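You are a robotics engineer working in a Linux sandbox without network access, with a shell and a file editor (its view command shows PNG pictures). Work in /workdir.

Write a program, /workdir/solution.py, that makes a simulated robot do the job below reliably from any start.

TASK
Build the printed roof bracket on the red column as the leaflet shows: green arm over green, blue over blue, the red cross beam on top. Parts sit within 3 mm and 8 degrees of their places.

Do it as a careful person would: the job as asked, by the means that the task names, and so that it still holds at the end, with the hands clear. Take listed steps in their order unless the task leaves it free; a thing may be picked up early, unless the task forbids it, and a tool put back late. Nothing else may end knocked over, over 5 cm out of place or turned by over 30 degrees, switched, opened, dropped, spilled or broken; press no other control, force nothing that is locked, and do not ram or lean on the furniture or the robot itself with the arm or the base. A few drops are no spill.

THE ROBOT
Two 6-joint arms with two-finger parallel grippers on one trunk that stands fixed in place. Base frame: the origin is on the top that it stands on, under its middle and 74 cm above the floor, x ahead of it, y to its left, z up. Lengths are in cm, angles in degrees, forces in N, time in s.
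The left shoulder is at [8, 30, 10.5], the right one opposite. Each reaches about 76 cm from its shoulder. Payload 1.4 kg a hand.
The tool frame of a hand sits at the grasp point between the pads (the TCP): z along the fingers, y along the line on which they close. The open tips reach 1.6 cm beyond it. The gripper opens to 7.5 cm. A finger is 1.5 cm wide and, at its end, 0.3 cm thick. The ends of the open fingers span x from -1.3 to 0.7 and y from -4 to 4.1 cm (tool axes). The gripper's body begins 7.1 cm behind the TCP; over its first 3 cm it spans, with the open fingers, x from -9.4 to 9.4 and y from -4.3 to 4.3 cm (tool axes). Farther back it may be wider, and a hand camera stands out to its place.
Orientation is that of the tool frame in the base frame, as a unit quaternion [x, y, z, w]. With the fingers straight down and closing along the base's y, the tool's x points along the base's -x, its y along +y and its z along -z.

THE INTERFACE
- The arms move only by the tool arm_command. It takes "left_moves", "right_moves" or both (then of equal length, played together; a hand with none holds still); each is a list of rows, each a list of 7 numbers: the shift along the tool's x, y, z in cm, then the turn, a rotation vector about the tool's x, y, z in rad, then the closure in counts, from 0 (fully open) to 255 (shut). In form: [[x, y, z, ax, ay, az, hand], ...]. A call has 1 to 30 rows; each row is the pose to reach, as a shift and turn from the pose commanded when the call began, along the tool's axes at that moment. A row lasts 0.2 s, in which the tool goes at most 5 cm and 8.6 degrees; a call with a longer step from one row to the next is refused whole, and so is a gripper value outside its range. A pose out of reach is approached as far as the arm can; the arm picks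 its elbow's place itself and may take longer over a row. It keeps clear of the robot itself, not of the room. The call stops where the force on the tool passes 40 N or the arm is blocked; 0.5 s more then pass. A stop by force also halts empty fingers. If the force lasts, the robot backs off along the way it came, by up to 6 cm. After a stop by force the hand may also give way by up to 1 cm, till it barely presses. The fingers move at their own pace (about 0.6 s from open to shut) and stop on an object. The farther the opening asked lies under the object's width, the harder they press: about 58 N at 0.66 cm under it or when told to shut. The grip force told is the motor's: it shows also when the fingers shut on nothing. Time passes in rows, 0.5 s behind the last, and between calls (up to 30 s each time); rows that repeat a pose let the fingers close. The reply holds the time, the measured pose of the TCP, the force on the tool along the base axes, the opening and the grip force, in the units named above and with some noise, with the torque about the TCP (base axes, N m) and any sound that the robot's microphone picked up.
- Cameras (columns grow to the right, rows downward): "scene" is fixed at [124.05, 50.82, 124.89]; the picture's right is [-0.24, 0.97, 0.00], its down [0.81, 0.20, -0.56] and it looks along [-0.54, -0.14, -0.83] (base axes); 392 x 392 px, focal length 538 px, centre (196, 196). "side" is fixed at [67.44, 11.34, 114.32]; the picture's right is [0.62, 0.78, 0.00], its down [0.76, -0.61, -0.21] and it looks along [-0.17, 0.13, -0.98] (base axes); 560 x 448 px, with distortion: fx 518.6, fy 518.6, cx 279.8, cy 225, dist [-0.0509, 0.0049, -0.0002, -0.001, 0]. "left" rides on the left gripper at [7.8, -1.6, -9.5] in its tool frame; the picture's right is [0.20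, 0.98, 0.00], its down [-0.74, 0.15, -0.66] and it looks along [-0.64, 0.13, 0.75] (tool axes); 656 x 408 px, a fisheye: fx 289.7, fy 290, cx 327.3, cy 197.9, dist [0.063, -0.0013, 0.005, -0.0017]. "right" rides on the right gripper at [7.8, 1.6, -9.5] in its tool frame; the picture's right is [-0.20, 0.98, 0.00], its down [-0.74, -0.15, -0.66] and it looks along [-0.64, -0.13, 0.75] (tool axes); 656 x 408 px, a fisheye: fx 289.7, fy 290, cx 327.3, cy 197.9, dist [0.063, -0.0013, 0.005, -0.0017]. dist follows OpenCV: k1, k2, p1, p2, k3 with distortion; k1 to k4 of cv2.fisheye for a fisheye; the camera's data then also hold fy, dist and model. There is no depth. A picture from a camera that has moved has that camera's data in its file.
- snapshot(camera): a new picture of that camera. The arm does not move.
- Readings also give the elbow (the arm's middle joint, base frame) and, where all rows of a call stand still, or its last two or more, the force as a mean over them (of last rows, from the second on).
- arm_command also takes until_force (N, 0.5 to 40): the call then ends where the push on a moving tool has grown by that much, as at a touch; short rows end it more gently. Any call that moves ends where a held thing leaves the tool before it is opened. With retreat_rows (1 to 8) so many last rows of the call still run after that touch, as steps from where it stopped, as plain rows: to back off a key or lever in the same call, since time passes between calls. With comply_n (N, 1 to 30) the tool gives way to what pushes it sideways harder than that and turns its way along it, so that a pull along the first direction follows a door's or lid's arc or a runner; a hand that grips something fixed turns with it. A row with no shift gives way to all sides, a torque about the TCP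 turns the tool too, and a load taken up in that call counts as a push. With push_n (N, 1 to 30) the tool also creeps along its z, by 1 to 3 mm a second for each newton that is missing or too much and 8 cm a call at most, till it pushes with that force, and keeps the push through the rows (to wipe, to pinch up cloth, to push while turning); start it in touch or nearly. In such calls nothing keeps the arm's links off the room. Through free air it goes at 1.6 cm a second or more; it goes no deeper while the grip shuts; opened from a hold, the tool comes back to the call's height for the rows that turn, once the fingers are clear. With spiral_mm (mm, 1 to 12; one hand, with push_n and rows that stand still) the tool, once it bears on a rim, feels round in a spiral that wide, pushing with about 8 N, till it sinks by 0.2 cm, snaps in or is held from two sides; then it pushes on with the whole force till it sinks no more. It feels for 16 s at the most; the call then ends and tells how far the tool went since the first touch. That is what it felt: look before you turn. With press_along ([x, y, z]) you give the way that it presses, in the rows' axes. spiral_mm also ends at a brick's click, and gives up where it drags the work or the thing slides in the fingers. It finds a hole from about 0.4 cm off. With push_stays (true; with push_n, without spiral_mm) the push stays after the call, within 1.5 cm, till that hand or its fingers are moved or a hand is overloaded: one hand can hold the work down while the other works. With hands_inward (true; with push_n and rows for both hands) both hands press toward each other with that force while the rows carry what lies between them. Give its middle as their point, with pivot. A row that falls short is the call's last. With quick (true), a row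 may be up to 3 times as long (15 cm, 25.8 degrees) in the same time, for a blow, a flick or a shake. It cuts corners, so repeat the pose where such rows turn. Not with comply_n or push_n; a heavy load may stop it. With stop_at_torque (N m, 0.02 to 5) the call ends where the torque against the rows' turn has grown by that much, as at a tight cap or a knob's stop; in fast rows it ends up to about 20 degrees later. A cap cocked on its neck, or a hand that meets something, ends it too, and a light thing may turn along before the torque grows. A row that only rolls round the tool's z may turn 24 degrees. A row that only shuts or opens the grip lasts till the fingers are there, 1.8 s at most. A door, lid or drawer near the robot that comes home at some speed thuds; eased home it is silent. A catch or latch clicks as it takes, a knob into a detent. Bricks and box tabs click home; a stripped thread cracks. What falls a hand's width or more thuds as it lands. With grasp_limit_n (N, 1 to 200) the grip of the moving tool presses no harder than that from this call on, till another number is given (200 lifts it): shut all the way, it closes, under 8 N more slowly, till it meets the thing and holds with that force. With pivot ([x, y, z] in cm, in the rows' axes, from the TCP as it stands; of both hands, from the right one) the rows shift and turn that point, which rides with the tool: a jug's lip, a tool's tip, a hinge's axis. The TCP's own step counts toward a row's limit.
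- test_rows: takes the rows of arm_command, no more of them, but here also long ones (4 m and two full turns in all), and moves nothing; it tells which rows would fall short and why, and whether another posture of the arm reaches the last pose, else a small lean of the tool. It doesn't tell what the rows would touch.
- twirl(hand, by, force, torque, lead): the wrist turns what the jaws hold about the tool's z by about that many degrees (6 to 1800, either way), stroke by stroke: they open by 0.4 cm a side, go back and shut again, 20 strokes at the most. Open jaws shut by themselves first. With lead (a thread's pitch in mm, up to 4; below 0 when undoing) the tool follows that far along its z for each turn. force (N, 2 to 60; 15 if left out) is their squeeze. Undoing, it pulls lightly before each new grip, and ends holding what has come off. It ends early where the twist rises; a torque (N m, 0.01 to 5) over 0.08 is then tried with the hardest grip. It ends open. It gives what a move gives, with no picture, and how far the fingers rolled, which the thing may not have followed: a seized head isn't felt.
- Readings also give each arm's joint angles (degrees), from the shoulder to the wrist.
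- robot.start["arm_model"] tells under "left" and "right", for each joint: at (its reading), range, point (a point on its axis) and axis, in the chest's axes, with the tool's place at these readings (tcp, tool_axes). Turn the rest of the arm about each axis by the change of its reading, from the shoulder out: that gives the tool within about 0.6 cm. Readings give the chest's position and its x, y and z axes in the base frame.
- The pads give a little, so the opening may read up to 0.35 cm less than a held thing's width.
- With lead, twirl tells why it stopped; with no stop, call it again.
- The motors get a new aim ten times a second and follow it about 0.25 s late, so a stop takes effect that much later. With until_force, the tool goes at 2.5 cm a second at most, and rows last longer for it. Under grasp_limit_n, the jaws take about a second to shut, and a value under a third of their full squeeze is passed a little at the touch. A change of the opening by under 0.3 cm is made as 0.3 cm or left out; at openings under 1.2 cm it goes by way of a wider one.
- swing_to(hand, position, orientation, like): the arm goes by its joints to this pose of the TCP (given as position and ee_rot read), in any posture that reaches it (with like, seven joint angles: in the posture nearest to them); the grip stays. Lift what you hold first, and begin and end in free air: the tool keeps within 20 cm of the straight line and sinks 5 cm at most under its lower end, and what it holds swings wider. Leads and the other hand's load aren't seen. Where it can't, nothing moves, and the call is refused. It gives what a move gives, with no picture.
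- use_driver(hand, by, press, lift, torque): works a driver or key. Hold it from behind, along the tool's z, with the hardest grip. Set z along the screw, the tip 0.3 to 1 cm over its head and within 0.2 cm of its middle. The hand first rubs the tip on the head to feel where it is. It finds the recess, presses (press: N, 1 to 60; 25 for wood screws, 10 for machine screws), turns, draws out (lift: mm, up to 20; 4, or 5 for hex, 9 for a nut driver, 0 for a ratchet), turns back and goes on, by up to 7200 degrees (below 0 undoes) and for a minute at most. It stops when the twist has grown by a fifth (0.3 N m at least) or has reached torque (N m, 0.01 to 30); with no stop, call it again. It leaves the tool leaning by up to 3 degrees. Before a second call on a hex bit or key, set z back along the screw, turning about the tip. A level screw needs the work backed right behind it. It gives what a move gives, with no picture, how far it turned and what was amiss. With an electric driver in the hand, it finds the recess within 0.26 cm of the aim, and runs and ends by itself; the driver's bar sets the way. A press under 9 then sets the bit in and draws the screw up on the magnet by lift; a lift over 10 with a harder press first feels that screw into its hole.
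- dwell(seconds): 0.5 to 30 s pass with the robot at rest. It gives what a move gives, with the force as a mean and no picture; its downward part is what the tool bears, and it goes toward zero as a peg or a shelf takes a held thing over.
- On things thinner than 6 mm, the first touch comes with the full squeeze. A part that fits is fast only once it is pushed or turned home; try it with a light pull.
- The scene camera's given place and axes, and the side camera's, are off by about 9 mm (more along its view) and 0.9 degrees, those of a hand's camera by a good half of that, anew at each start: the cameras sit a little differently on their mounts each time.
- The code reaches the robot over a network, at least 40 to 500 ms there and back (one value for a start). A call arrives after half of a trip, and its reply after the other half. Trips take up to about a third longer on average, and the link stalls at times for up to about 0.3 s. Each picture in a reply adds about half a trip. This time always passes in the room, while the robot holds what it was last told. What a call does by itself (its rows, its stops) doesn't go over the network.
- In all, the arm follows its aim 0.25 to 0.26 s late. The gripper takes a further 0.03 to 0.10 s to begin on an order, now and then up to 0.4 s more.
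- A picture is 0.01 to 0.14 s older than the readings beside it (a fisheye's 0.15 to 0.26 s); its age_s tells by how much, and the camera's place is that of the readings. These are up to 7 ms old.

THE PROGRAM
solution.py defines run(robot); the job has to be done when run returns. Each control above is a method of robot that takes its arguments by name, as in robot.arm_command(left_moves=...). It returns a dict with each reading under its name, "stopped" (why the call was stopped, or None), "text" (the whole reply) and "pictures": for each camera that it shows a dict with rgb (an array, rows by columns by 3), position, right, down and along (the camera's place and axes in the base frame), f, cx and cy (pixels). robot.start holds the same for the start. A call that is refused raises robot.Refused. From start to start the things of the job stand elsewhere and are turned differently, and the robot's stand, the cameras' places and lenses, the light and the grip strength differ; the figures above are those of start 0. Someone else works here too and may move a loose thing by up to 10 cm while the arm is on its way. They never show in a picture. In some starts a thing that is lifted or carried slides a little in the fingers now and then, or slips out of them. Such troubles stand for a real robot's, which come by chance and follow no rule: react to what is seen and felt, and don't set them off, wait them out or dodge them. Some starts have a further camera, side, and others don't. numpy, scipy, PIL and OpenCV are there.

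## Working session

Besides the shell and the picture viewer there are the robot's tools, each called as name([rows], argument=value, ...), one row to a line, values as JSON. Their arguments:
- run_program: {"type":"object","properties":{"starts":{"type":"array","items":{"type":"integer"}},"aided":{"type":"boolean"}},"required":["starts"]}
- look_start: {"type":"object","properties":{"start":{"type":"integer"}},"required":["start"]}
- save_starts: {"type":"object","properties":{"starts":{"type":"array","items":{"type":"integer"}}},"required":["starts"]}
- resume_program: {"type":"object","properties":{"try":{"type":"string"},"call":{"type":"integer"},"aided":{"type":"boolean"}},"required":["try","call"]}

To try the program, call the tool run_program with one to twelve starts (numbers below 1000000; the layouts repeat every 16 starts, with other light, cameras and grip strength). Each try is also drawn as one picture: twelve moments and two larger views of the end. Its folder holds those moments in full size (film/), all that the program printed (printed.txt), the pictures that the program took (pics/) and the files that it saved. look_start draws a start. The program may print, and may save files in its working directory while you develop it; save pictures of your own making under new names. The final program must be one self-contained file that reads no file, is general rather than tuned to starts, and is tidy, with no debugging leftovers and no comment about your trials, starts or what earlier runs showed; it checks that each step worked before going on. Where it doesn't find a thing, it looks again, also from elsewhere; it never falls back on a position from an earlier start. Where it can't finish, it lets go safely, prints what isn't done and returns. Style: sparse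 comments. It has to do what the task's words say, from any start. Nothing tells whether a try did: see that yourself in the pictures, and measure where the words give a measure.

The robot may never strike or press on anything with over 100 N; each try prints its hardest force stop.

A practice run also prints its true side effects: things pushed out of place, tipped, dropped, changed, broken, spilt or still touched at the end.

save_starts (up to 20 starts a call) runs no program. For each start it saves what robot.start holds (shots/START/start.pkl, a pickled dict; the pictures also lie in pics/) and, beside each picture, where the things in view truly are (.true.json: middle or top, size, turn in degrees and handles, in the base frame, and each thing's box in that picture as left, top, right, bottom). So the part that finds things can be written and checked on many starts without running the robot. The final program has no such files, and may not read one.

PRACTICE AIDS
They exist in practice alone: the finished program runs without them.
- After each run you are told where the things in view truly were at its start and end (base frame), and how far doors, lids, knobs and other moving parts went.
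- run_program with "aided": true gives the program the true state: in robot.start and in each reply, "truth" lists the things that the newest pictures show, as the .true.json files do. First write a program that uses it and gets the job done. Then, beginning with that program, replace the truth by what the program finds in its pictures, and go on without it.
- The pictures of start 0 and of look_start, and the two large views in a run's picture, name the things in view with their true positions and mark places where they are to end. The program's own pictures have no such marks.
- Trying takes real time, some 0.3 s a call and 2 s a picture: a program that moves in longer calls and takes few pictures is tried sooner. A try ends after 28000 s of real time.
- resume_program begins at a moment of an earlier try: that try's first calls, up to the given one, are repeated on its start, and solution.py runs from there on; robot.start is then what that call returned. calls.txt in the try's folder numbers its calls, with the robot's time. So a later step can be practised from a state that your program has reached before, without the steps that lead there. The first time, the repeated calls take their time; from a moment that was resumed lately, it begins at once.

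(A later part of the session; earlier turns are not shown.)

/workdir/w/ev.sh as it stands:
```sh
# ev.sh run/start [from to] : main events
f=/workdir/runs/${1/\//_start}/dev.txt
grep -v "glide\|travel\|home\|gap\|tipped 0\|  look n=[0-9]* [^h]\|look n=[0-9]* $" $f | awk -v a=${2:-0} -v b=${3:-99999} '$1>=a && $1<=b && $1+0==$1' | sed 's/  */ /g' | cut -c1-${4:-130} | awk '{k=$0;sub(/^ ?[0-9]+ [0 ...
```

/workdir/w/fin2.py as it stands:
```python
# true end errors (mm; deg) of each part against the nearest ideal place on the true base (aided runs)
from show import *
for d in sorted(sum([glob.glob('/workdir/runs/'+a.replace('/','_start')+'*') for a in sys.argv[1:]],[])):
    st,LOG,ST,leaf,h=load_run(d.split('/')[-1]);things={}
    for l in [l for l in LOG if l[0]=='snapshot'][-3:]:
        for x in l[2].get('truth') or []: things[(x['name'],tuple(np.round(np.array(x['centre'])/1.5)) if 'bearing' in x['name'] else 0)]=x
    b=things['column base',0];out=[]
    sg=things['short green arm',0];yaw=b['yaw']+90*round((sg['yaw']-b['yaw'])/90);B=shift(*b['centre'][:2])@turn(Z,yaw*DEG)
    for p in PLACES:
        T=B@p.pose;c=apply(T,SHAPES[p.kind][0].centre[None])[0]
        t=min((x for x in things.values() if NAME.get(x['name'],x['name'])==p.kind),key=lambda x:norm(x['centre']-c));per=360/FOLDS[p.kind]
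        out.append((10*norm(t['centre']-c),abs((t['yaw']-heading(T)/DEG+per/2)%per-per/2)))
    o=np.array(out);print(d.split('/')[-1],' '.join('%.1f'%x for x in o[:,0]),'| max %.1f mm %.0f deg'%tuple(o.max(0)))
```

```bash
cd /workdir/w && python fin2.py 026; cat rel.py; cat multi.py; ls
```

```text
026_start57 0.0 1.1 1.1 1.0 0.6 1.6 1.0 2.1 1.1 1.1 0.9 2.1 1.7 1.4 | max 2.1 mm 1 deg
026_start58 0.0 0.5 1.1 0.8 1.1 1.1 0.7 1.5 1.5 0.8 1.4 1.0 1.2 1.0 | max 1.5 mm 1 deg
026_start59 0.0 1.1 1.1 67.4 0.7 68.1 0.8 4.6 9.5 105.8 53.8 106.7 53.6 271.0 | max 271.0 mm 90 deg
026_start60 0.0 1.1 1.5 1.6 1.0 0.9 0.6 1.1 1.1 1.8 1.7 0.9 0.9 1.4 | max 1.8 mm 1 deg
026_start61 0.0 0.5 0.5 1.1 0.7 0.7 0.7 1.1 1.1 0.8 1.0 0.7 0.8 0.0 | max 1.1 mm 0 deg
026_start62 0.0 0.5 1.1 0.6 1.1 0.8 1.4 0.5 0.5 1.1 0.8 1.2 1.2 0.0 | max 1.4 mm 1 deg
# believed minus true position of the held part relative to the base, at each picture near the base (mm; radial, tangential, z, yaw)
from show import *
for run in sys.argv[1:]:
    R=load_run(run.replace('/','_start'));st,LOG,ST,leaf,h=R;out=[]
    for n,q,gap,err,parts in ST:
        held=[p for p in parts if p[3]];base=[p for p in parts if p[0]=='base']
        tr=LOG[n-1][2].get('truth')
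        if not held or not base or not tr: continue
        sc,q,gap=scene_at(R,n);k=held[0][0];T=sc.tool(q)@held[0][1];B=base[0][1]
        c=apply(T,SHAPES[k][0].centre[None])[0]
        if norm(c[:2]-B[:2,3])>11: continue
        t=[x for x in tr if NAME.get(x['name'],x['name'])==k];tb=[x for x in tr if x['name']=='column base']
        if not t or not tb: continue
        t=min(t,key=lambda x:norm(np.array(x['centre'])-c));tb=tb[0]
        th=heading(B)-tb['yaw']*DEG;th=(th+np.pi/4)%(np.pi/2)-np.pi/4
        d=np.array(t['centre'])-[*tb['centre'][:2],0];d=turn(Z,th)[:3,:3]@d
        e=(c-B[:3,3]*(1,1,0))-d;a=np.arctan2(*(B[:2,3]-FOOT[h][:2])[::-1]);e=turn(Z,-a)[:3,:3]@e
        y=(heading(T)-th-t['yaw']*DEG+np.pi/4)%(np.pi/2)-np.pi/4
        out.append('%d %s z%.1f [%.1f %.1f %.1f] y%.1f'%(n,''.join(w[0] for w in k.split()[:2]).upper(),T[2,3],*(10*e),y/DEG))
    print(run,' | '.join(out))
# multi.py [-s -c -k -n] run:idx ... ; overlay of the state BEFORE the look if idx ends with b
from show import *
a=argparse.ArgumentParser();a.add_argument('items',nargs='+');a.add_argument('-s',type=float,default=1.)
a.add_argument('-c',default=None);a.add_argument('-n',action='store_true');a.add_argument('-k',type=int,default=2);a=a.parse_args()
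ims=[];RR={}
for it in a.items:
    run,n=it.split(':');run=run.replace('/','_start');b=n.endswith('b');n=int(n.rstrip('b'))
    R=RR.setdefault(run,None) or load_run(run);RR[run]=R;g=gain_of(R[1],R[4])
    sc,q,gap=scene_at(R,n,b);v=View(picture(R[1],n,R[4]),g)
    im=cv2.resize(np.clip(v.image,0,255).astype(np.uint8)[:,:,::-1],None,fx=a.s,fy=a.s,interpolation=cv2.INTER_CUBIC) if a.n else overlay(v,sc,q,gap,a.s)
    if a.c: x0,y0,x1,y1=[int(int(x)*a.s) for x in a.c.split(',')];im=im[y0:y1,x0:x1]
    im=np.ascontiguousarray(im);cv2.putText(im,it,(4,16),0,.5,(255,255,0),1);ims.append(im)
sheet(ims,min(a.k,len(ims)))
a.png
a1.png
a1.txt
a2.txt
b.png
ba.pkl
ba.py
bias1.pkl
bias1.py
bias1b.py
bias2.py
bias3.py
bias4.py
cal0.pkl
cam.py
camres.py
col.py
crop.py
dr.py
dry.py
e1.py
e2.py
e7.py
e8.py
e9.py
e_a.py
e_b.py
e_c.py
ed.py
edge.py
ev.sh
f0.txt
f1.txt
fake.py
fakeall.sh
fin.py
fin2.py
fin3.py
g1.py
geo.py
k0.pkl
kin.py
km.py
lf0.py
lf1.py
lf2.py
lf3.py
lf4.py
lib0.py
load.py
loc.py
maperr.py
mos.py
mos_scene0.png
mos_scene1.png
mos_side0.png
mos_side1.png
multi.py
mv.py
near.py
o1.txt
o2.txt
only_provide.py
ov.py
ov.txt
p1.py
p2.py
p3.py
p4.py
p5.py
p6.py
plan_view.py
plot.py
plot0.png
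plot1.png
r_1.txt
r_2.txt
r_none.txt
r_shape.txt
redo.py
rel.py
replay.py
ro.py
ro2.py
ro3.py
s7.pkl
sc0.pkl
sc11.pkl
sc13.pkl
sc3.pkl
sc5.pkl
sc9.pkl
sd0.pkl
sd11.pkl
sd13.pkl
sd3.pkl
sd5.pkl
sd9.pkl
shapefit.py
show.py
sl.py
soak1.py
sol.py
survey_run.py
surveys.pkl
sv0.py
sv1.py
sv2.py
sv3.py
sv4.py
sv_methods.py
sv_plain.txt
sv_plain2.txt
sv_rich2.txt
t1.py
t10.py
t2.py
t3.py
t4.py
t5.py
t6.py
t7.py
t8.py
t9.py
tile.py
touch_leaf.py
u1.py
u10.py
u11.py
u12.py
u13.py
u14.py
u2.py
u3.py
u4.py
u5.py
u6.py
u7.py
u8.py
u9.py
up.py
up2.py
up3.py
v0.pkl
v1.pkl
v1.py
v2.py
v3.py
v4.py
variants.py
z1.py
z2.pyTraceback (most recent call last):
  File "/workdir/w/fin2.py", line 4, in <module>
    st,LOG,ST,leaf,h=load_run(d.split('/')[-1]);things={}
                     ~~~~~~~~^^^^^^^^^^^^^^^^^^
  File "/workdir/w/show.py", line 6, in load_run
    return pickle.load(open(d+'/log.pkl','rb'))
                       ~~~~^^^^^^^^^^^^^^^^^^^
FileNotFoundError: [Errno 2] No such file or directory: '/workdir/runs/026_start63/log.pkl'
```

```bash
cd /workdir/w && bash ev.sh 026/59 200 350 160 | tail -32; awk '$1>=330 && $1<=376' ../runs/026_start59/dev.txt | cut -c1-130; python rel.py 026/59 | tr '|' '\n' | head -24
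```

```text
 200 423.5 PLACED 6 block [0.1 1.0 0.3 -0.1 -0.1 0.7] goal [-0.2 1.0 0.3 -0.0 0.0 0.7] (1.0, 65)
 200 423.5 PICK block [ 31.1 -54.21 0.01] grasp [ 0.57 -0. 1.97] lean 15 [-44. 17. 108. 43. -9. -31.]
 213 450.8 PUT [ 39.14 -26.76 11.44] tilt 0
 216 456.9 look n=15 held 0.87/68 [1.0 -0.2 -0.2 -0.0 -0.4 -0.1]
 220 464.6 look n=15 held 1.00/66 [0.8 -0.2 -0.3 -0.2 -0.3 0.0]
 234 486.0 PLACED 3 block [0.1 -0.1 0.5 0.1 -0.1 0.5] goal [0.5 -0.0 0.4 -0.0 -0.0 0.3] (0.9411764705882353, 68)
 234 486.0 PICK block [ 19.88 -20.06 0.01] grasp [-0.21 0. 2.43] lean -15 [ 5. -19. 148. 53. 16. -83.]
 245 513.3 PUT [ 33.33 -34.43 11.44] tilt 0
 248 517.5 look n=15 held 0.86/44 [-0.4 -0.2 -0.4 -0.2 1.3 0.0] B:0.67/27
 252 525.8 look n=15 held 0.95/56 [-0.2 -0.2 -0.5 -0.3 0.9 0.2] B:0.48/21
 268 550.7 PLACED 5 block [-0.5 0.7 0.5 -0.0 0.0 0.1] goal [-0.5 0.6 0.5 0.0 0.0 0.6] (0.9696969696969697, 66)
 268 550.7 PICK block [ 12.59 -15.41 -0.02] grasp [-0.57 0. 1.97] lean 15 [ 64. -27. 148. 46. -5. -25.]
 280 580.3 PUT [ 32.39 -27.78 11.48] tilt 0
 283 584.4 look n=15 held 0.98/50 [1.5 -0.2 2.4 -0.1 -1.9 -0.3] B:0.70/23 B:0.62/37
 287 592.5 look n=15 held 0.98/57 [1.4 -0.2 2.5 -0.1 -2.1 -0.2]
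 296 607.6 PLACED 4 block [0.1 1.2 0.6 0.2 -0.0 0.6] goal [0.0 1.1 0.6 0.0 -0.0 1.4] (1.0, 66)
 296 607.6 PICK long green arm [30.04 -5.77 -0.01] grasp [0.86 0. 2.04] lean 22 [ 43. 20. 103. 60. 24. 98.]
 309 639.2 PUT [ 36.22 -30.64 12.67] tilt 0
 312 644.7 look n=15 held 0.99/88 [0.5 -0.2 -0.0 0.2 -1.6 0.0]
 316 652.5 look n=15 held 1.00/69 [0.5 -0.2 -0.2 0.3 -2.0 -0.1]
 327 669.8 PLACED 7 long green arm [-0.1 -0.3 0.6 -0.3 -0.1 0.3] goal [-0.1 -0.0 0.6 0.0 -0.0 1.0] (0.9772727272727273, 88)
 327 669.8 PICK long blue arm [ 23.19 -15.62 -0. ] grasp [ 9.57 -0. 2.12] lean 15 [ 62. -2. 129. 58. -13. -107.]
 341 699.6 PUT [ 36.22 -30.69 12.67] tilt 0
 344 706.5 look n=15 held 1.00/16 [0.4 -1.5 -0.2 -0.3 -0.1 -0.7]
 348 714.1 look n=15 held 1.00/16 [0.6 -1.5 -0.1 -0.5 -0.3 -0.5]
 331  679.2   look n=15 
 332  682.7     glide [0.2 0.9 0.8 0.3 -0.3 0.1]
 332  682.7     home 0.97 [0.2 0.9 0.8 0.3 -0.3 0.1]
 333  684.9     glide [0.2 0.7 1.0 0.3 -0.3 0.1]
 334  686.9     glide [1.1 0.6 0.4 -0.0 0.0 0.0]
 335  686.9   look n=15 
 336  690.0     glide [-2.5 1.6 2.1 0.3 0.3 0.3]
 339  694.1     home 2.78 [-1.9 2.0 2.0 0.6 0.6 0.0]
 341  699.6   gap 1.76
 341  699.6 PUT [ 36.22 -30.69  12.67] tilt 0
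 342  706.5     travel 3 free 2.4 [ 0.08  0.07  0.23  0.27  0.22 -0.26]
 344  706.5   look n=15 held 1.00/16 [0.4 -1.5 -0.2 -0.3 -0.1 -0.7]
 345  710.8     glide [-1.3 0.7 -0.6 0.1 0.4 -0.0]
 346  712.5     glide [0.4 0.5 -1.0 0.2 0.1 0.1]
 347  714.1     glide [0.1 0.1 -0.0 0.1 0.2 0.1]
 348  714.1   look n=15 held 1.00/16 [0.6 -1.5 -0.1 -0.5 -0.3 -0.5]
 348  714.1     home 0.10 [-0.1 -0.2 1.3 0.3 -0.0 0.0]
 349  718.0     glide [0.1 -0.1 0.9 0.2 0.0 0.1]
 351  720.6     home 0.27 [0.1 0.3 0.4 0.0 -0.1 -0.1]
 352  722.8     glide [1.4 -0.7 2.1 -0.3 -0.8 0.2]
 353  724.4     glide [3.3 -1.2 3.2 -0.5 -1.3 0.0]
 354  724.4     tipped 0.06
 355  727.0     glide [3.6 -1.5 4.7 -0.5 -1.6 0.0]
 356  734.0 WIGGLE long blue arm [4.7 -2.6 7.3 0.0 0.0 0.0]
 356  734.0 SETBACK the long blue arm does not go in
 357  736.3 PUT [ 36.12 -30.66  12.67] tilt 0
 358  738.1     travel 1 free 1.7 [-0.09  0.05  0.38 -0.03  0.34  0.38]
 360  738.1   look n=15 held 1.00/16 [0.5 -1.4 -0.3 -0.4 -0.1 -0.5]
 361  741.5     glide [-1.3 0.2 -1.3 -0.1 0.8 0.3]
 362  743.2     glide [0.5 1.5 -0.4 0.4 -0.2 -0.4]
 363  744.8     glide [-0.4 -0.2 0.5 0.2 -0.1 0.2]
 364  744.8   look n=15 held 1.00/17 [0.7 -1.4 -0.4 -0.5 -0.2 -0.4] B:0.67/33
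 367  750.5     home 0.23 [-0.1 -0.1 -0.3 0.0 0.1 0.1]
 368  752.8     glide [0.9 -0.0 -0.4 0.0 0.2 0.1]
 370  755.6     home 0.59 [0.1 0.5 -0.4 -0.0 -0.0 0.0]
 371  757.8     glide [0.3 -0.4 2.5 -0.0 -0.7 0.2]
 372  759.3     glide [1.3 -1.2 4.1 -0.2 -1.0 0.2]
 373  759.3     tipped 0.06
 374  761.9     glide [2.4 -1.3 5.0 -0.2 -1.4 0.2]
 375  768.9 WIGGLE long blue arm [4.7 -2.3 6.8 0.0 0.0 0.0]
 375  768.9 SETBACK the long blue arm does not go in
 376  771.3 PUT [ 21.19 -12.46   0.  ] tilt 0
026/59 85 C z13.6 [-0.3 -0.5 0.4] y-0.8 
 89 C z8.7 [0.3 0.0 1.1] y-0.9 
 113 SG z15.3 [0.9 0.0 -0.9] y-0.9 
 117 SG z10.6 [1.1 0.8 -0.8] y-0.9 
 149 SB z15.1 [0.5 -0.6 0.1] y-0.9 
 153 SB z11.8 [0.8 -0.1 -0.2] y-0.8 
 182 B z17.9 [-0.3 0.5 1.1] y-0.0 
 186 B z12.6 [0.0 -0.2 0.2] y-0.7 
 216 B z17.9 [0.2 0.0 -0.1] y-0.6 
 220 B z12.5 [0.1 0.4 -0.1] y-0.9 
 248 B z17.0 [-0.1 0.4 0.4] y-0.5 
 252 B z12.5 [0.4 -0.0 0.6] y-0.2 
 283 B z17.8 [-0.1 0.4 1.3] y-0.4 
 287 B z12.6 [-0.2 0.7 0.8] y-0.1 
 312 LG z19.0 [-0.5 -0.8 0.2] y-1.0 
 316 LG z14.1 [-0.7 -0.5 0.3] y-0.2 
 344 LB z17.2 [3.7 -2.9 -2.8] y-0.1 
 348 LB z15.5 [3.2 -2.7 -2.8] y0.2 
 360 LB z16.9 [3.1 -2.8 -2.8] y-0.4 
 364 LB z15.5 [3.2 -2.8 -2.2] y0.3 
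 435 LB z17.5 [2.1 -1.1 10.1] y-0.2 
 439 LB z15.5 [0.6 -0.1 9.8] y-0.8 
 500 LB z18.9 [0.6 0.0 0.5] y-0.2 
 504 LB z15.5 [-0.1 0.3 0.2] y-0.7 
```

```bash
cd /workdir/w && cat show.py; ls ../runs/026_start63; cat ../runs/026_start63/*.txt | tail -5
```

```text
# show.py RUN [-s scale] [-c x0,y0,x1,y1] [-n] idx... : pictures at the given log lengths with the believed outlines
from load import *
import argparse
def load_run(run):
    d=glob.glob(f'/workdir/runs/{run}*')[0] if not os.path.isdir(f'/workdir/runs/{run}') else f'/workdir/runs/{run}'
    return pickle.load(open(d+'/log.pkl','rb'))
def picture(LOG,n,hand):
    p=dict(LOG[n-1][2]['pictures'][hand]);p['rgb']=cv2.imdecode(p['rgb'],1);return p
def gain_of(LOG,hand):
    n=next(i for i,l in enumerate(LOG) if l[0]=='snapshot');return white_balance(picture(LOG,n+1,hand))
def scene_at(R,n,before=False):
    st,LOG,ST,leaf,h=R
    S=[s for s in ST if s[0]<=n-before][-1]
    sc=Scene(h,inv(read_pose(st,h))@camera_pose(st['pictures'][h]));sc.leaflet=leaf;sc.errors=S[3].copy()
    for k,T,place,held in S[4]:
        p=Part(k,T);p.place=place;sc.reset(p,T,spread(T,(.1,.1,.1),(1,1,1)))
        if held: sc.held=p
    r=[l[2] for l in LOG[:n] if isinstance(l[2],dict) and h+'_position' in l[2]][-1]
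    return sc,read_joints(r,h),r[h+'_finger_gap']
if __name__=='__main__':
    a=argparse.ArgumentParser();a.add_argument('run');a.add_argument('idx',nargs='+',type=int);a.add_argument('-s',type=float,default=1.)
    a.add_argument('-c',default=None);a.add_argument('-n',action='store_true');a.add_argument('-k',type=int,default=2);a=a.parse_args()
    R=load_run(a.run);g=gain_of(R[1],R[4]);ims=[]
    for n in a.idx:
        sc,q,gap=scene_at(R,n);v=View(picture(R[1],n,R[4]),g)
        im=cv2.resize(np.clip(v.image,0,255).astype(np.uint8)[:,:,::-1],None,fx=a.s,fy=a.s,interpolation=cv2.INTER_CUBIC) if a.n else overlay(v,sc,q,gap,a.s)
        if a.c: x0,y0,x1,y1=[int(int(x)*a.s) for x in a.c.split(',')];im=im[y0:y1,x0:x1]
        im=np.ascontiguousarray(im);cv2.putText(im,str(n),(4,16),0,.5,(255,255,0),1);ims.append(im)
    sheet(ims,min(a.k,len(ims)))
dev.txt
pics
printed.txt
solution.py
no way to bring a long green arm to its place
no way to bring a long green arm to its place
no way to bring a long green arm to its place
no way to bring a long green arm to its place
giving up: too many setbacks
```

```bash
cd /workdir/w && python multi.py 026/59:335 026/59:344 026/59:348 026/59:439 && wc ../runs/026_start63/dev.txt && head -12 ../runs/026_start63/printed.txt; bash ev.sh 026/63 0 9999 170 | tail -50; ls ../runs/026_start63/pics | tail -3
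```

```text
 1284 12798 73549 ../runs/026_start63/dev.txt
the block does not show where it was
no room for the fingers at the block
the long blue arm does not go in
the long blue arm does not go in
the long blue arm cannot be put there as it is held
stopped in row 1 (left hand): the force on the tool passed its limit at 63 N (the readings are from after the stop); the commanded pose is now the measured one
the long blue arm cannot be put there as it is held
the block does not show where it was
the long blue arm cannot be put there as it is held
the long blue arm does not show where it was
the long green arm does not show where it was
the long green arm does not show where it was
1232 2462.1 SWEPT False None [66.98 24.11 0.93] r 61.3
1232 2462.1 PUT [59.4 47.55 0. ] tilt 0
1235 2472.1 look n=14 held 0.94/32 [-0.7 0.2 -0.2 0.2 1.3 0.1] SG1:0.68/47 B:0.60/40 B:0.33/18
1242 2483.5 SEARCH ['long green arm']
1255 2513.7 PICK long blue arm [59.68 47.85 0. ] grasp [-9.7 0. 1.96] lean 30 [ 24. 33. 86. 30. -11. -25.]
1268 2565.0 SWEEP arc -16 slope 0 long green arm [71.1 29.54 -0.02] r 65.1 [-3.46 -6.07 0. ] [ 16. 47. 61. 44. -15. -33.]
1271 2569.2 look n=15 held 0.93/30 [0.1 0.3 -0.1 0.3 -0.2 -0.1] B:0.55/67 B:0.00/99 LG:0.51/96
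1277 2584.3 look n=15 held 0.84/32 [-0.2 0.4 0.3 0.5 -0.2 -0.2] LG:0.37/108
1277 2584.3 SWEPT False None [67.64 23.48 -0.02] r 62.0
1277 2584.3 PUT [57.32 44.14 0. ] tilt 0
1280 2592.7 look n=15 held 0.97/33 [-0.1 0.4 0.2 0.5 -0.1 -0.2] SG1:0.41/22
1287 2603.8 PICK cross beam [19.08 -8.78 0. ] grasp [ 9.74 -0. 1.86] lean 37 [-59. -2. 135. 12. -18. -28.]
1298 2652.5 SWEEP arc 8 slope 0 long green arm [70.66 26.49 -0.02] r 64.8 [-1.64 2.51 0. ] [-26. 56. 47. 49. 31. 47.]
1302 2661.2 look n=14 held 0.98/176 [-0.5 0.4 -0.7 -0.1 0.1 0.2] B:0.00/99
1302 2661.2 SETBACK the long green arm lies otherwise than thought
1302 2661.2 PUT [23.75 -1.55 -0.03] tilt 0
1305 2669.4 look n=14 held 0.85/179 [-0.6 0.5 -0.6 -0.1 0.2 0.2] B:0.63/57
1312 2680.1 SEARCH ['long green arm']
1323 2703.2 PICK cross beam [23.8 -1.55 -0. ] grasp [ 9.78 -0. 2.06] lean 45 [-35. -7. 141. 16. -36. -50.]
1337 2755.3 SWEEP arc 14 slope 0 long green arm [71.59 26.15 -0.01] r 65.7 [-3.53 4.84 0. ] [-27. 53. 56. 38. 37. 45.]
1340 2764.2 look n=14 held 0.97/190 [-0.3 0.6 -0.9 0.2 -0.2 0.4] B:0.00/22
1340 2764.2 SETBACK the long green arm lies otherwise than thought
1340 2764.2 PUT [20.72 -3.87 -0.03] tilt 0
1343 2773.0 look n=14 held 0.94/190 [-0.4 0.5 -0.8 0.2 0.0 0.3] B:0.58/36
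1350 2783.8 SEARCH ['long green arm']
1361 2807.7 DRAG long green arm [71.89 26.18 -0. ] r 66.0 [-2.87 -0.86 0. ] [-13. 66. 46. 15. 29. -89.] yaw 160
1370 2854.0 SETBACK the long green arm does not show where it was
1371 2856.6 SEARCH ['long green arm']
1382 2880.1 ADOPT True long green arm [71.51 26.17 0.95] up [0. 1. 0.]
1382 2880.1 DRAG long green arm [71.59 27.72 0.95] r 65.6 [-2. 0.12 0. ] [-11. 65. 41. 25. 16. -86.] yaw 0
1398 2934.2 EXPECT long green arm True (0.9912280701754386, 228) [ 1.11 -1.57 -0.01]
1398 2934.2 DRAG long green arm [71.36 27.75 1.02] r 65.4 [-1.92 -0.57 0. ] [-14. 68. 44. 11. 31. -70.] yaw 160
1414 2982.6 EXPECT long green arm True (0.9299065420560748, 214) [ 0.75 -1.21 -0.01]
1414 2982.6 PICK block [39.48 11.35 0.03] grasp [-0.64 0. 2.14] lean 23 [-27. 18. 106. 32. -9. -29.]
1428 3033.0 PUT [51.83 31.93 11.45] tilt 0
1431 3038.2 look n=15 held 0.98/63 [0.8 0.3 -1.0 0.2 -0.0 0.4]
1435 3042.9 look n=15 held 1.00/61 [0.8 0.3 -1.1 0.1 0.2 0.3]
1450 3058.4 PLACED 3 block [0.4 2.7 0.2 0.2 -0.2 2.1] goal [0.2 2.7 0.2 0.0 -0.0 3.2] (0.9836065573770492, 61)
1450 3058.4 PICK block [30.14 15.17 0.02] grasp [-0.7 0. 2.06] lean 30 [-23. 1. 127. 38. -26. -68.]
1467 3113.2 PUT [51.16 25.18 11.45] tilt 0
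1470 3116.3 look n=15 held 0.89/64 [0.2 0.3 -0.3 0.3 -0.1 0.1] B:0.64/33
1474 3121.7 look n=15 held 0.92/64 [0.1 0.3 -0.3 0.2 -0.1 0.1] B:0.68/37
1483 3137.6 WIGGLE block [0.4 0.8 0.5 0.0 0.0 0.0]
1486 3141.3 PLACED 6 block [0.1 3.1 0.1 0.0 0.2 2.8] goal [-0.1 3.3 0.1 -0.0 -0.0 3.4] (1.0, 69)
1486 3141.3 PICK block [48.64 6.83 0.02] grasp [ 0.57 -0. 1.97] lean 15 [-29. 47. 60. 54. 2. -1.]
1500 3190.3 PUT [44.46 25.81 11.45] tilt 0
1503 3193.7 look n=15 held 1.00/43 [1.0 0.3 -0.7 0.1 -0.0 0.2]
1507 3198.8 look n=15 held 0.98/56 [0.8 0.3 -0.8 0.2 0.2 0.2] B:0.38/16
1517 3211.5 PLACED 5 block [-0.5 0.7 0.2 -0.1 -0.2 2.2] goal [-0.5 0.8 0.3 -0.0 0.0 1.2] (0.9552238805970149, 67)
1517 3211.5 SETBACK no way to bring a long green arm to its place
995_scene.png
997_left.json
997_left.png
```

View /workdir/w/a.png

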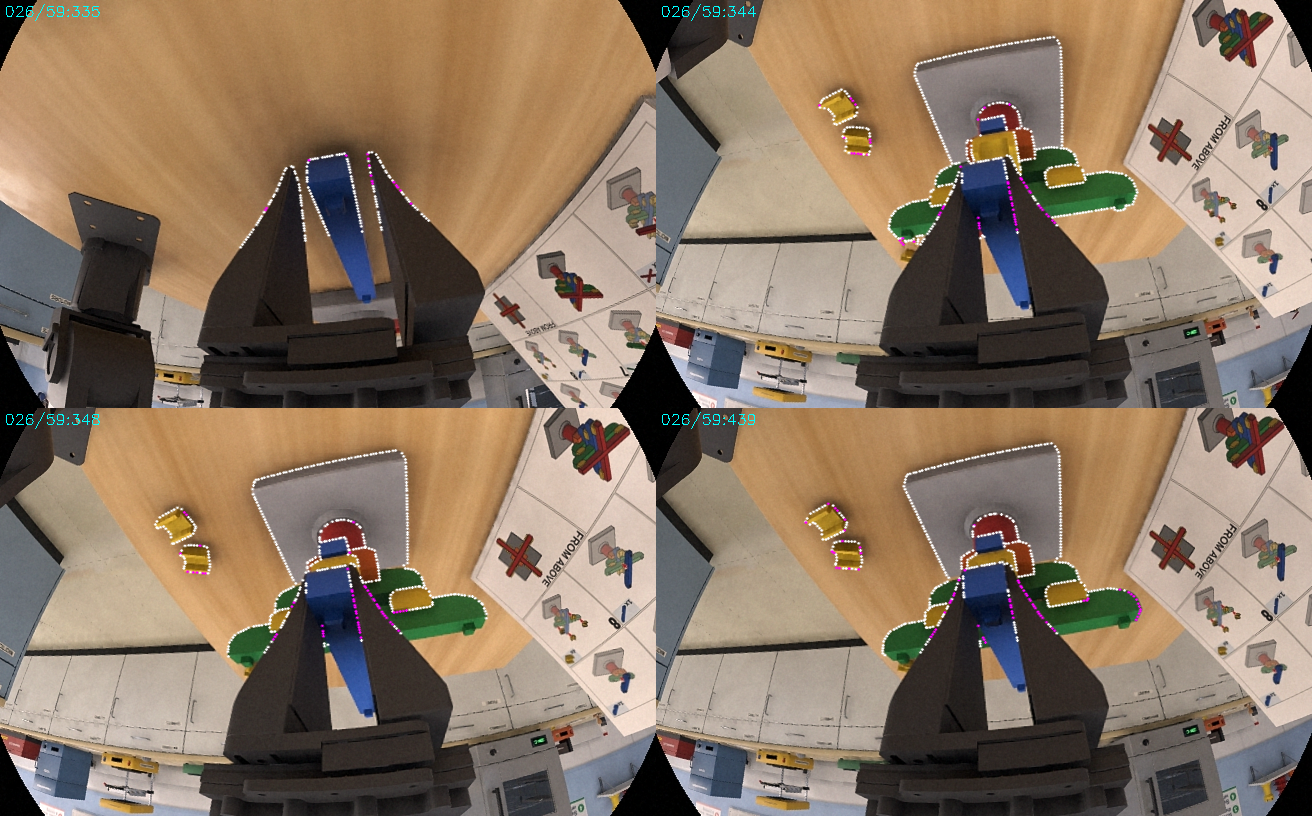

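```bash
cd /workdir/w && bash ev.sh 026/63 0 9999 170 | grep -n "PLACED 7" | head -3; bash ev.sh 026/63 300 640 170 | head -70
```

```text
64: 412 661.3 PLACED 7 long green arm [-1.1 -0.0 0.3 0.1 -0.1 0.2] goal [0.2 -0.6 0.3 0.0 -0.0 0.4] (1.0, 68)
 300 509.0 look n=15 held 0.89/65 [-0.1 0.3 -1.2 0.3 -0.3 0.2] B:0.56/34 B:0.60/30 B:0.63/27
 304 514.5 look n=15 held 0.85/65 [-0.1 0.3 -1.3 0.2 -0.3 0.2] B:0.69/36 B:0.55/38 B:0.57/23
 314 524.9 tipped -0.10
 318 530.5 PLACED 6 block [-0.2 0.4 0.3 0.3 -0.1 0.3] goal [-0.3 0.7 0.3 0.0 0.0 1.0] (0.9672131147540983, 61)
 318 530.5 PICK block [ 23.67 -13.74 -0.02] grasp [-0.64 0. 2.14] lean 23 [-70. 36. 78. 43. 13. 31.]
 331 552.5 PUT [45.15 32.62 11.42] tilt 0
 334 557.5 look n=15 held 0.85/55 [2.2 -0.0 3.1 0.0 -0.5 0.3] B:0.61/31
 338 563.5 look n=15 held 0.96/57 [1.9 0.1 3.5 0.1 -0.8 0.3] B:0.68/31
 347 574.9 PLACED 4 block [-0.5 -0.3 0.3 -0.6 -0.0 1.1] goal [-0.4 -0.0 0.3 -0.0 0.0 0.4] (1.0, 60)
 347 574.9 PICK block [30.78 25.52 -0. ] grasp [ 0.57 -0. 1.97] lean 15 [-11. -4. 131. 34. 0. -9.]
 359 595.5 PUT [44.37 25.84 11.45] tilt 0
 362 598.5 look n=15 held 1.00/47 [0.7 0.2 -0.6 0.0 -0.0 0.3]
 366 603.8 look n=15 held 0.97/61 [0.5 0.2 -0.7 -0.0 0.3 0.2]
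 376 614.7 PLACED 5 block [-0.1 0.8 0.3 0.0 -0.1 0.6] goal [-0.5 0.9 0.4 -0.0 0.0 0.6] (0.9583333333333334, 72)
 376 614.7 PICK long green arm [21.39 27.06 -0. ] grasp [-2.14 0. 2.04] lean 22 [-26. -27. 148. 52. 24. 78.]
 392 638.0 PUT [48.18 28.75 12.66] tilt 0
 395 641.3 look n=15 held 0.99/117 [0.1 0.4 -0.2 0.4 -0.0 0.1]
 399 646.8 look n=15 held 0.99/116 [0.2 0.4 -0.2 0.3 -0.0 0.2]
 412 661.3 PLACED 7 long green arm [-1.1 -0.0 0.3 0.1 -0.1 0.2] goal [0.2 -0.6 0.3 0.0 -0.0 0.4] (1.0, 68)
 412 661.3 PICK long blue arm [35.94 11.43 0.01] grasp [-9.64 0. 2.04] lean 22 [-51. 22. 100. 58. 24. 100.]
 428 684.0 PUT [48.05 28.73 12.65] tilt 0
 431 689.5 look n=15 held 0.75/28 [-1.3 -0.0 -0.9 -0.4 0.9 0.2] B:0.67/27
 435 695.2 look n=15 held 0.82/28 [-1.3 0.0 -0.9 -0.2 1.1 0.1] B:0.69/29
 448 716.4 WIGGLE long blue arm [2.2 -2.5 5.6 0.0 0.0 0.0]
 448 716.4 SETBACK the long blue arm does not go in
 449 718.5 PUT [47.93 28.7 12.66] tilt 0
 452 720.0 look n=15 held 0.76/25 [-1.2 0.0 -0.6 -0.3 1.2 0.2] B:0.67/27
 456 725.5 look n=15 held 0.85/26 [-1.7 0.2 -0.3 -0.2 1.5 0.3] B:0.59/29
 473 750.4 WIGGLE long blue arm [0.7 -1.5 5.1 0.0 0.0 0.0]
 473 750.4 SETBACK the long blue arm does not go in
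 474 752.5 PUT [25.66 16.39 0. ] tilt 0
 477 757.7 look n=15 held 0.85/27 [-2.0 0.2 0.4 -0.2 2.3 0.4]
 484 768.2 PICK long blue arm [26.03 16.06 -0.01] grasp [-9.7 0. 1.96] lean 30 [-61. -36. 153. 40. 25. 48.]
 496 784.8 PUT [48.36 28.9 12.66] tilt 0
 499 789.3 look n=15 held 0.00/99 [0.0 -0.0 0.0 -0.0 -0.0 -0.0] B3:0.00/99 LB:0.00/99 LG7:0.00/99
 499 789.3 SETBACK the long blue arm cannot be put there as it is held
 499 789.3 PUT [31.63 19.43 0. ] tilt 0
 502 797.1 look n=15 held 0.00/99 [0.0 -0.0 0.0 -0.0 -0.0 -0.0] P:0.67/160 B:0.47/19 LB:0.00/99 LG7:0.17/41
 507 805.4 STOPPED stopped in row 1 (left hand): the force on the tool passed its limit at 63 N (the readings are from after the stop); the commanded pose is now the meas
 507 805.4 SETBACK stopped in row 1 (left hand): the force on the tool passed its limit at 63 N (the readings are from after the stop); the commanded pose is now the meas
 508 807.6 PUT [48.21 28.94 12.66] tilt 0
 512 815.5 look n=15 held 0.00/99 [0.0 -0.0 0.0 -0.0 -0.0 -0.0] B5:0.00/99 B3:0.00/99 B:0.65/26 LB:0.00/99 LG7:0.00/99
 512 815.5 SETBACK the long blue arm cannot be put there as it is held
 512 815.5 PUT [25.18 20.38 0. ] tilt 0
 515 822.1 look n=15 held 0.00/99 [0.0 -0.0 0.0 -0.0 -0.0 -0.0] B:0.67/27 LB:0.00/99
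 522 832.9 PICK long blue arm [31.92 18.96 0.01] grasp [8.9 0. 2.65] lean -23 [ 18. 8. 126. 49. -19. 73.]
 535 853.5 PUT [48.18 28.96 12.67] tilt 0
 538 858.6 look n=15 held 1.00/110 [0.6 0.4 -0.9 0.4 -0.4 -0.0] B5:0.00/99 B3:0.00/99 LG7:0.00/99
 542 864.1 look n=15 held 0.86/101 [0.5 0.4 -0.9 0.4 -0.2 -0.0] B5:0.00/99 LG7:0.00/99
 557 881.4 PLACED 8 long blue arm [-2.0 -0.9 0.4 0.0 0.0 0.7] goal [-1.2 -0.9 0.4 -0.0 -0.0 0.7] (1.0, 86)
 557 881.4 PICK block [40.69 8.01 -0.01] grasp [0. 0.11 2.45] lean -38 [-52. 43. 83. 61. 38. -74.]
 571 908.4 PUT [55.27 34.1 15.07] tilt 0
 575 919.5 look n=15 held 0.98/52 [0.6 0.4 -0.6 0.2 -0.2 0.3] B6:0.00/99 B5:0.00/99 B:0.58/31 LG7:0.00/99 LB8:0.65/83
 579 924.8 look n=15 held 1.00/52 [0.6 0.5 -0.6 0.2 -0.7 0.3] CB:0.67/78 B6:0.00/99 B5:0.00/99 B3:0.00/99 B:0.41/17 LG7:0.00/99 LB8:0.64/90
 588 934.8 PLACED 9 block [2.0 -1.2 0.4 -0.3 -0.3 0.8] goal [1.9 -0.5 0.4 0.0 -0.0 0.5] (0.0, 99)
 595 951.5 FLIP [39.21 35.74 0. ] None 4
 595 951.5 AUDIT 8[-2.6 -0.5 -1.7 0.2 -3.2 0.3]
 595 951.5 PICK long blue arm [48.28 28.62 12.46] grasp [8.9 0. 2.65] lean -19 [ 22. 14. 87. 71. -16. 106.]
 608 980.3 PUT [48.18 28.97 12.67] tilt 0
 611 981.7 look n=17 held 0.98/110 [-0.4 0.3 -0.8 0.3 0.1 0.0] B5:0.00/99 B9:0.07/15 LG7:0.00/99
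 615 987.3 look n=17 held 0.90/107 [-0.7 0.4 -0.6 0.4 0.3 -0.0] B9:0.00/99 LG7:0.00/99 B:0.67/27
 632 1007.4 PLACED 8 long blue arm [-3.4 -0.1 0.4 0.1 -0.8 0.3] goal [-1.9 -0.7 0.5 0.0 -0.0 0.9] (1.0, 83)
 632 1007.4 PICK block [45.31 12.78 0.01] grasp [-0.74 0. 1.96] lean 38 [-29. 19. 111. 15. 22. 29.]
```

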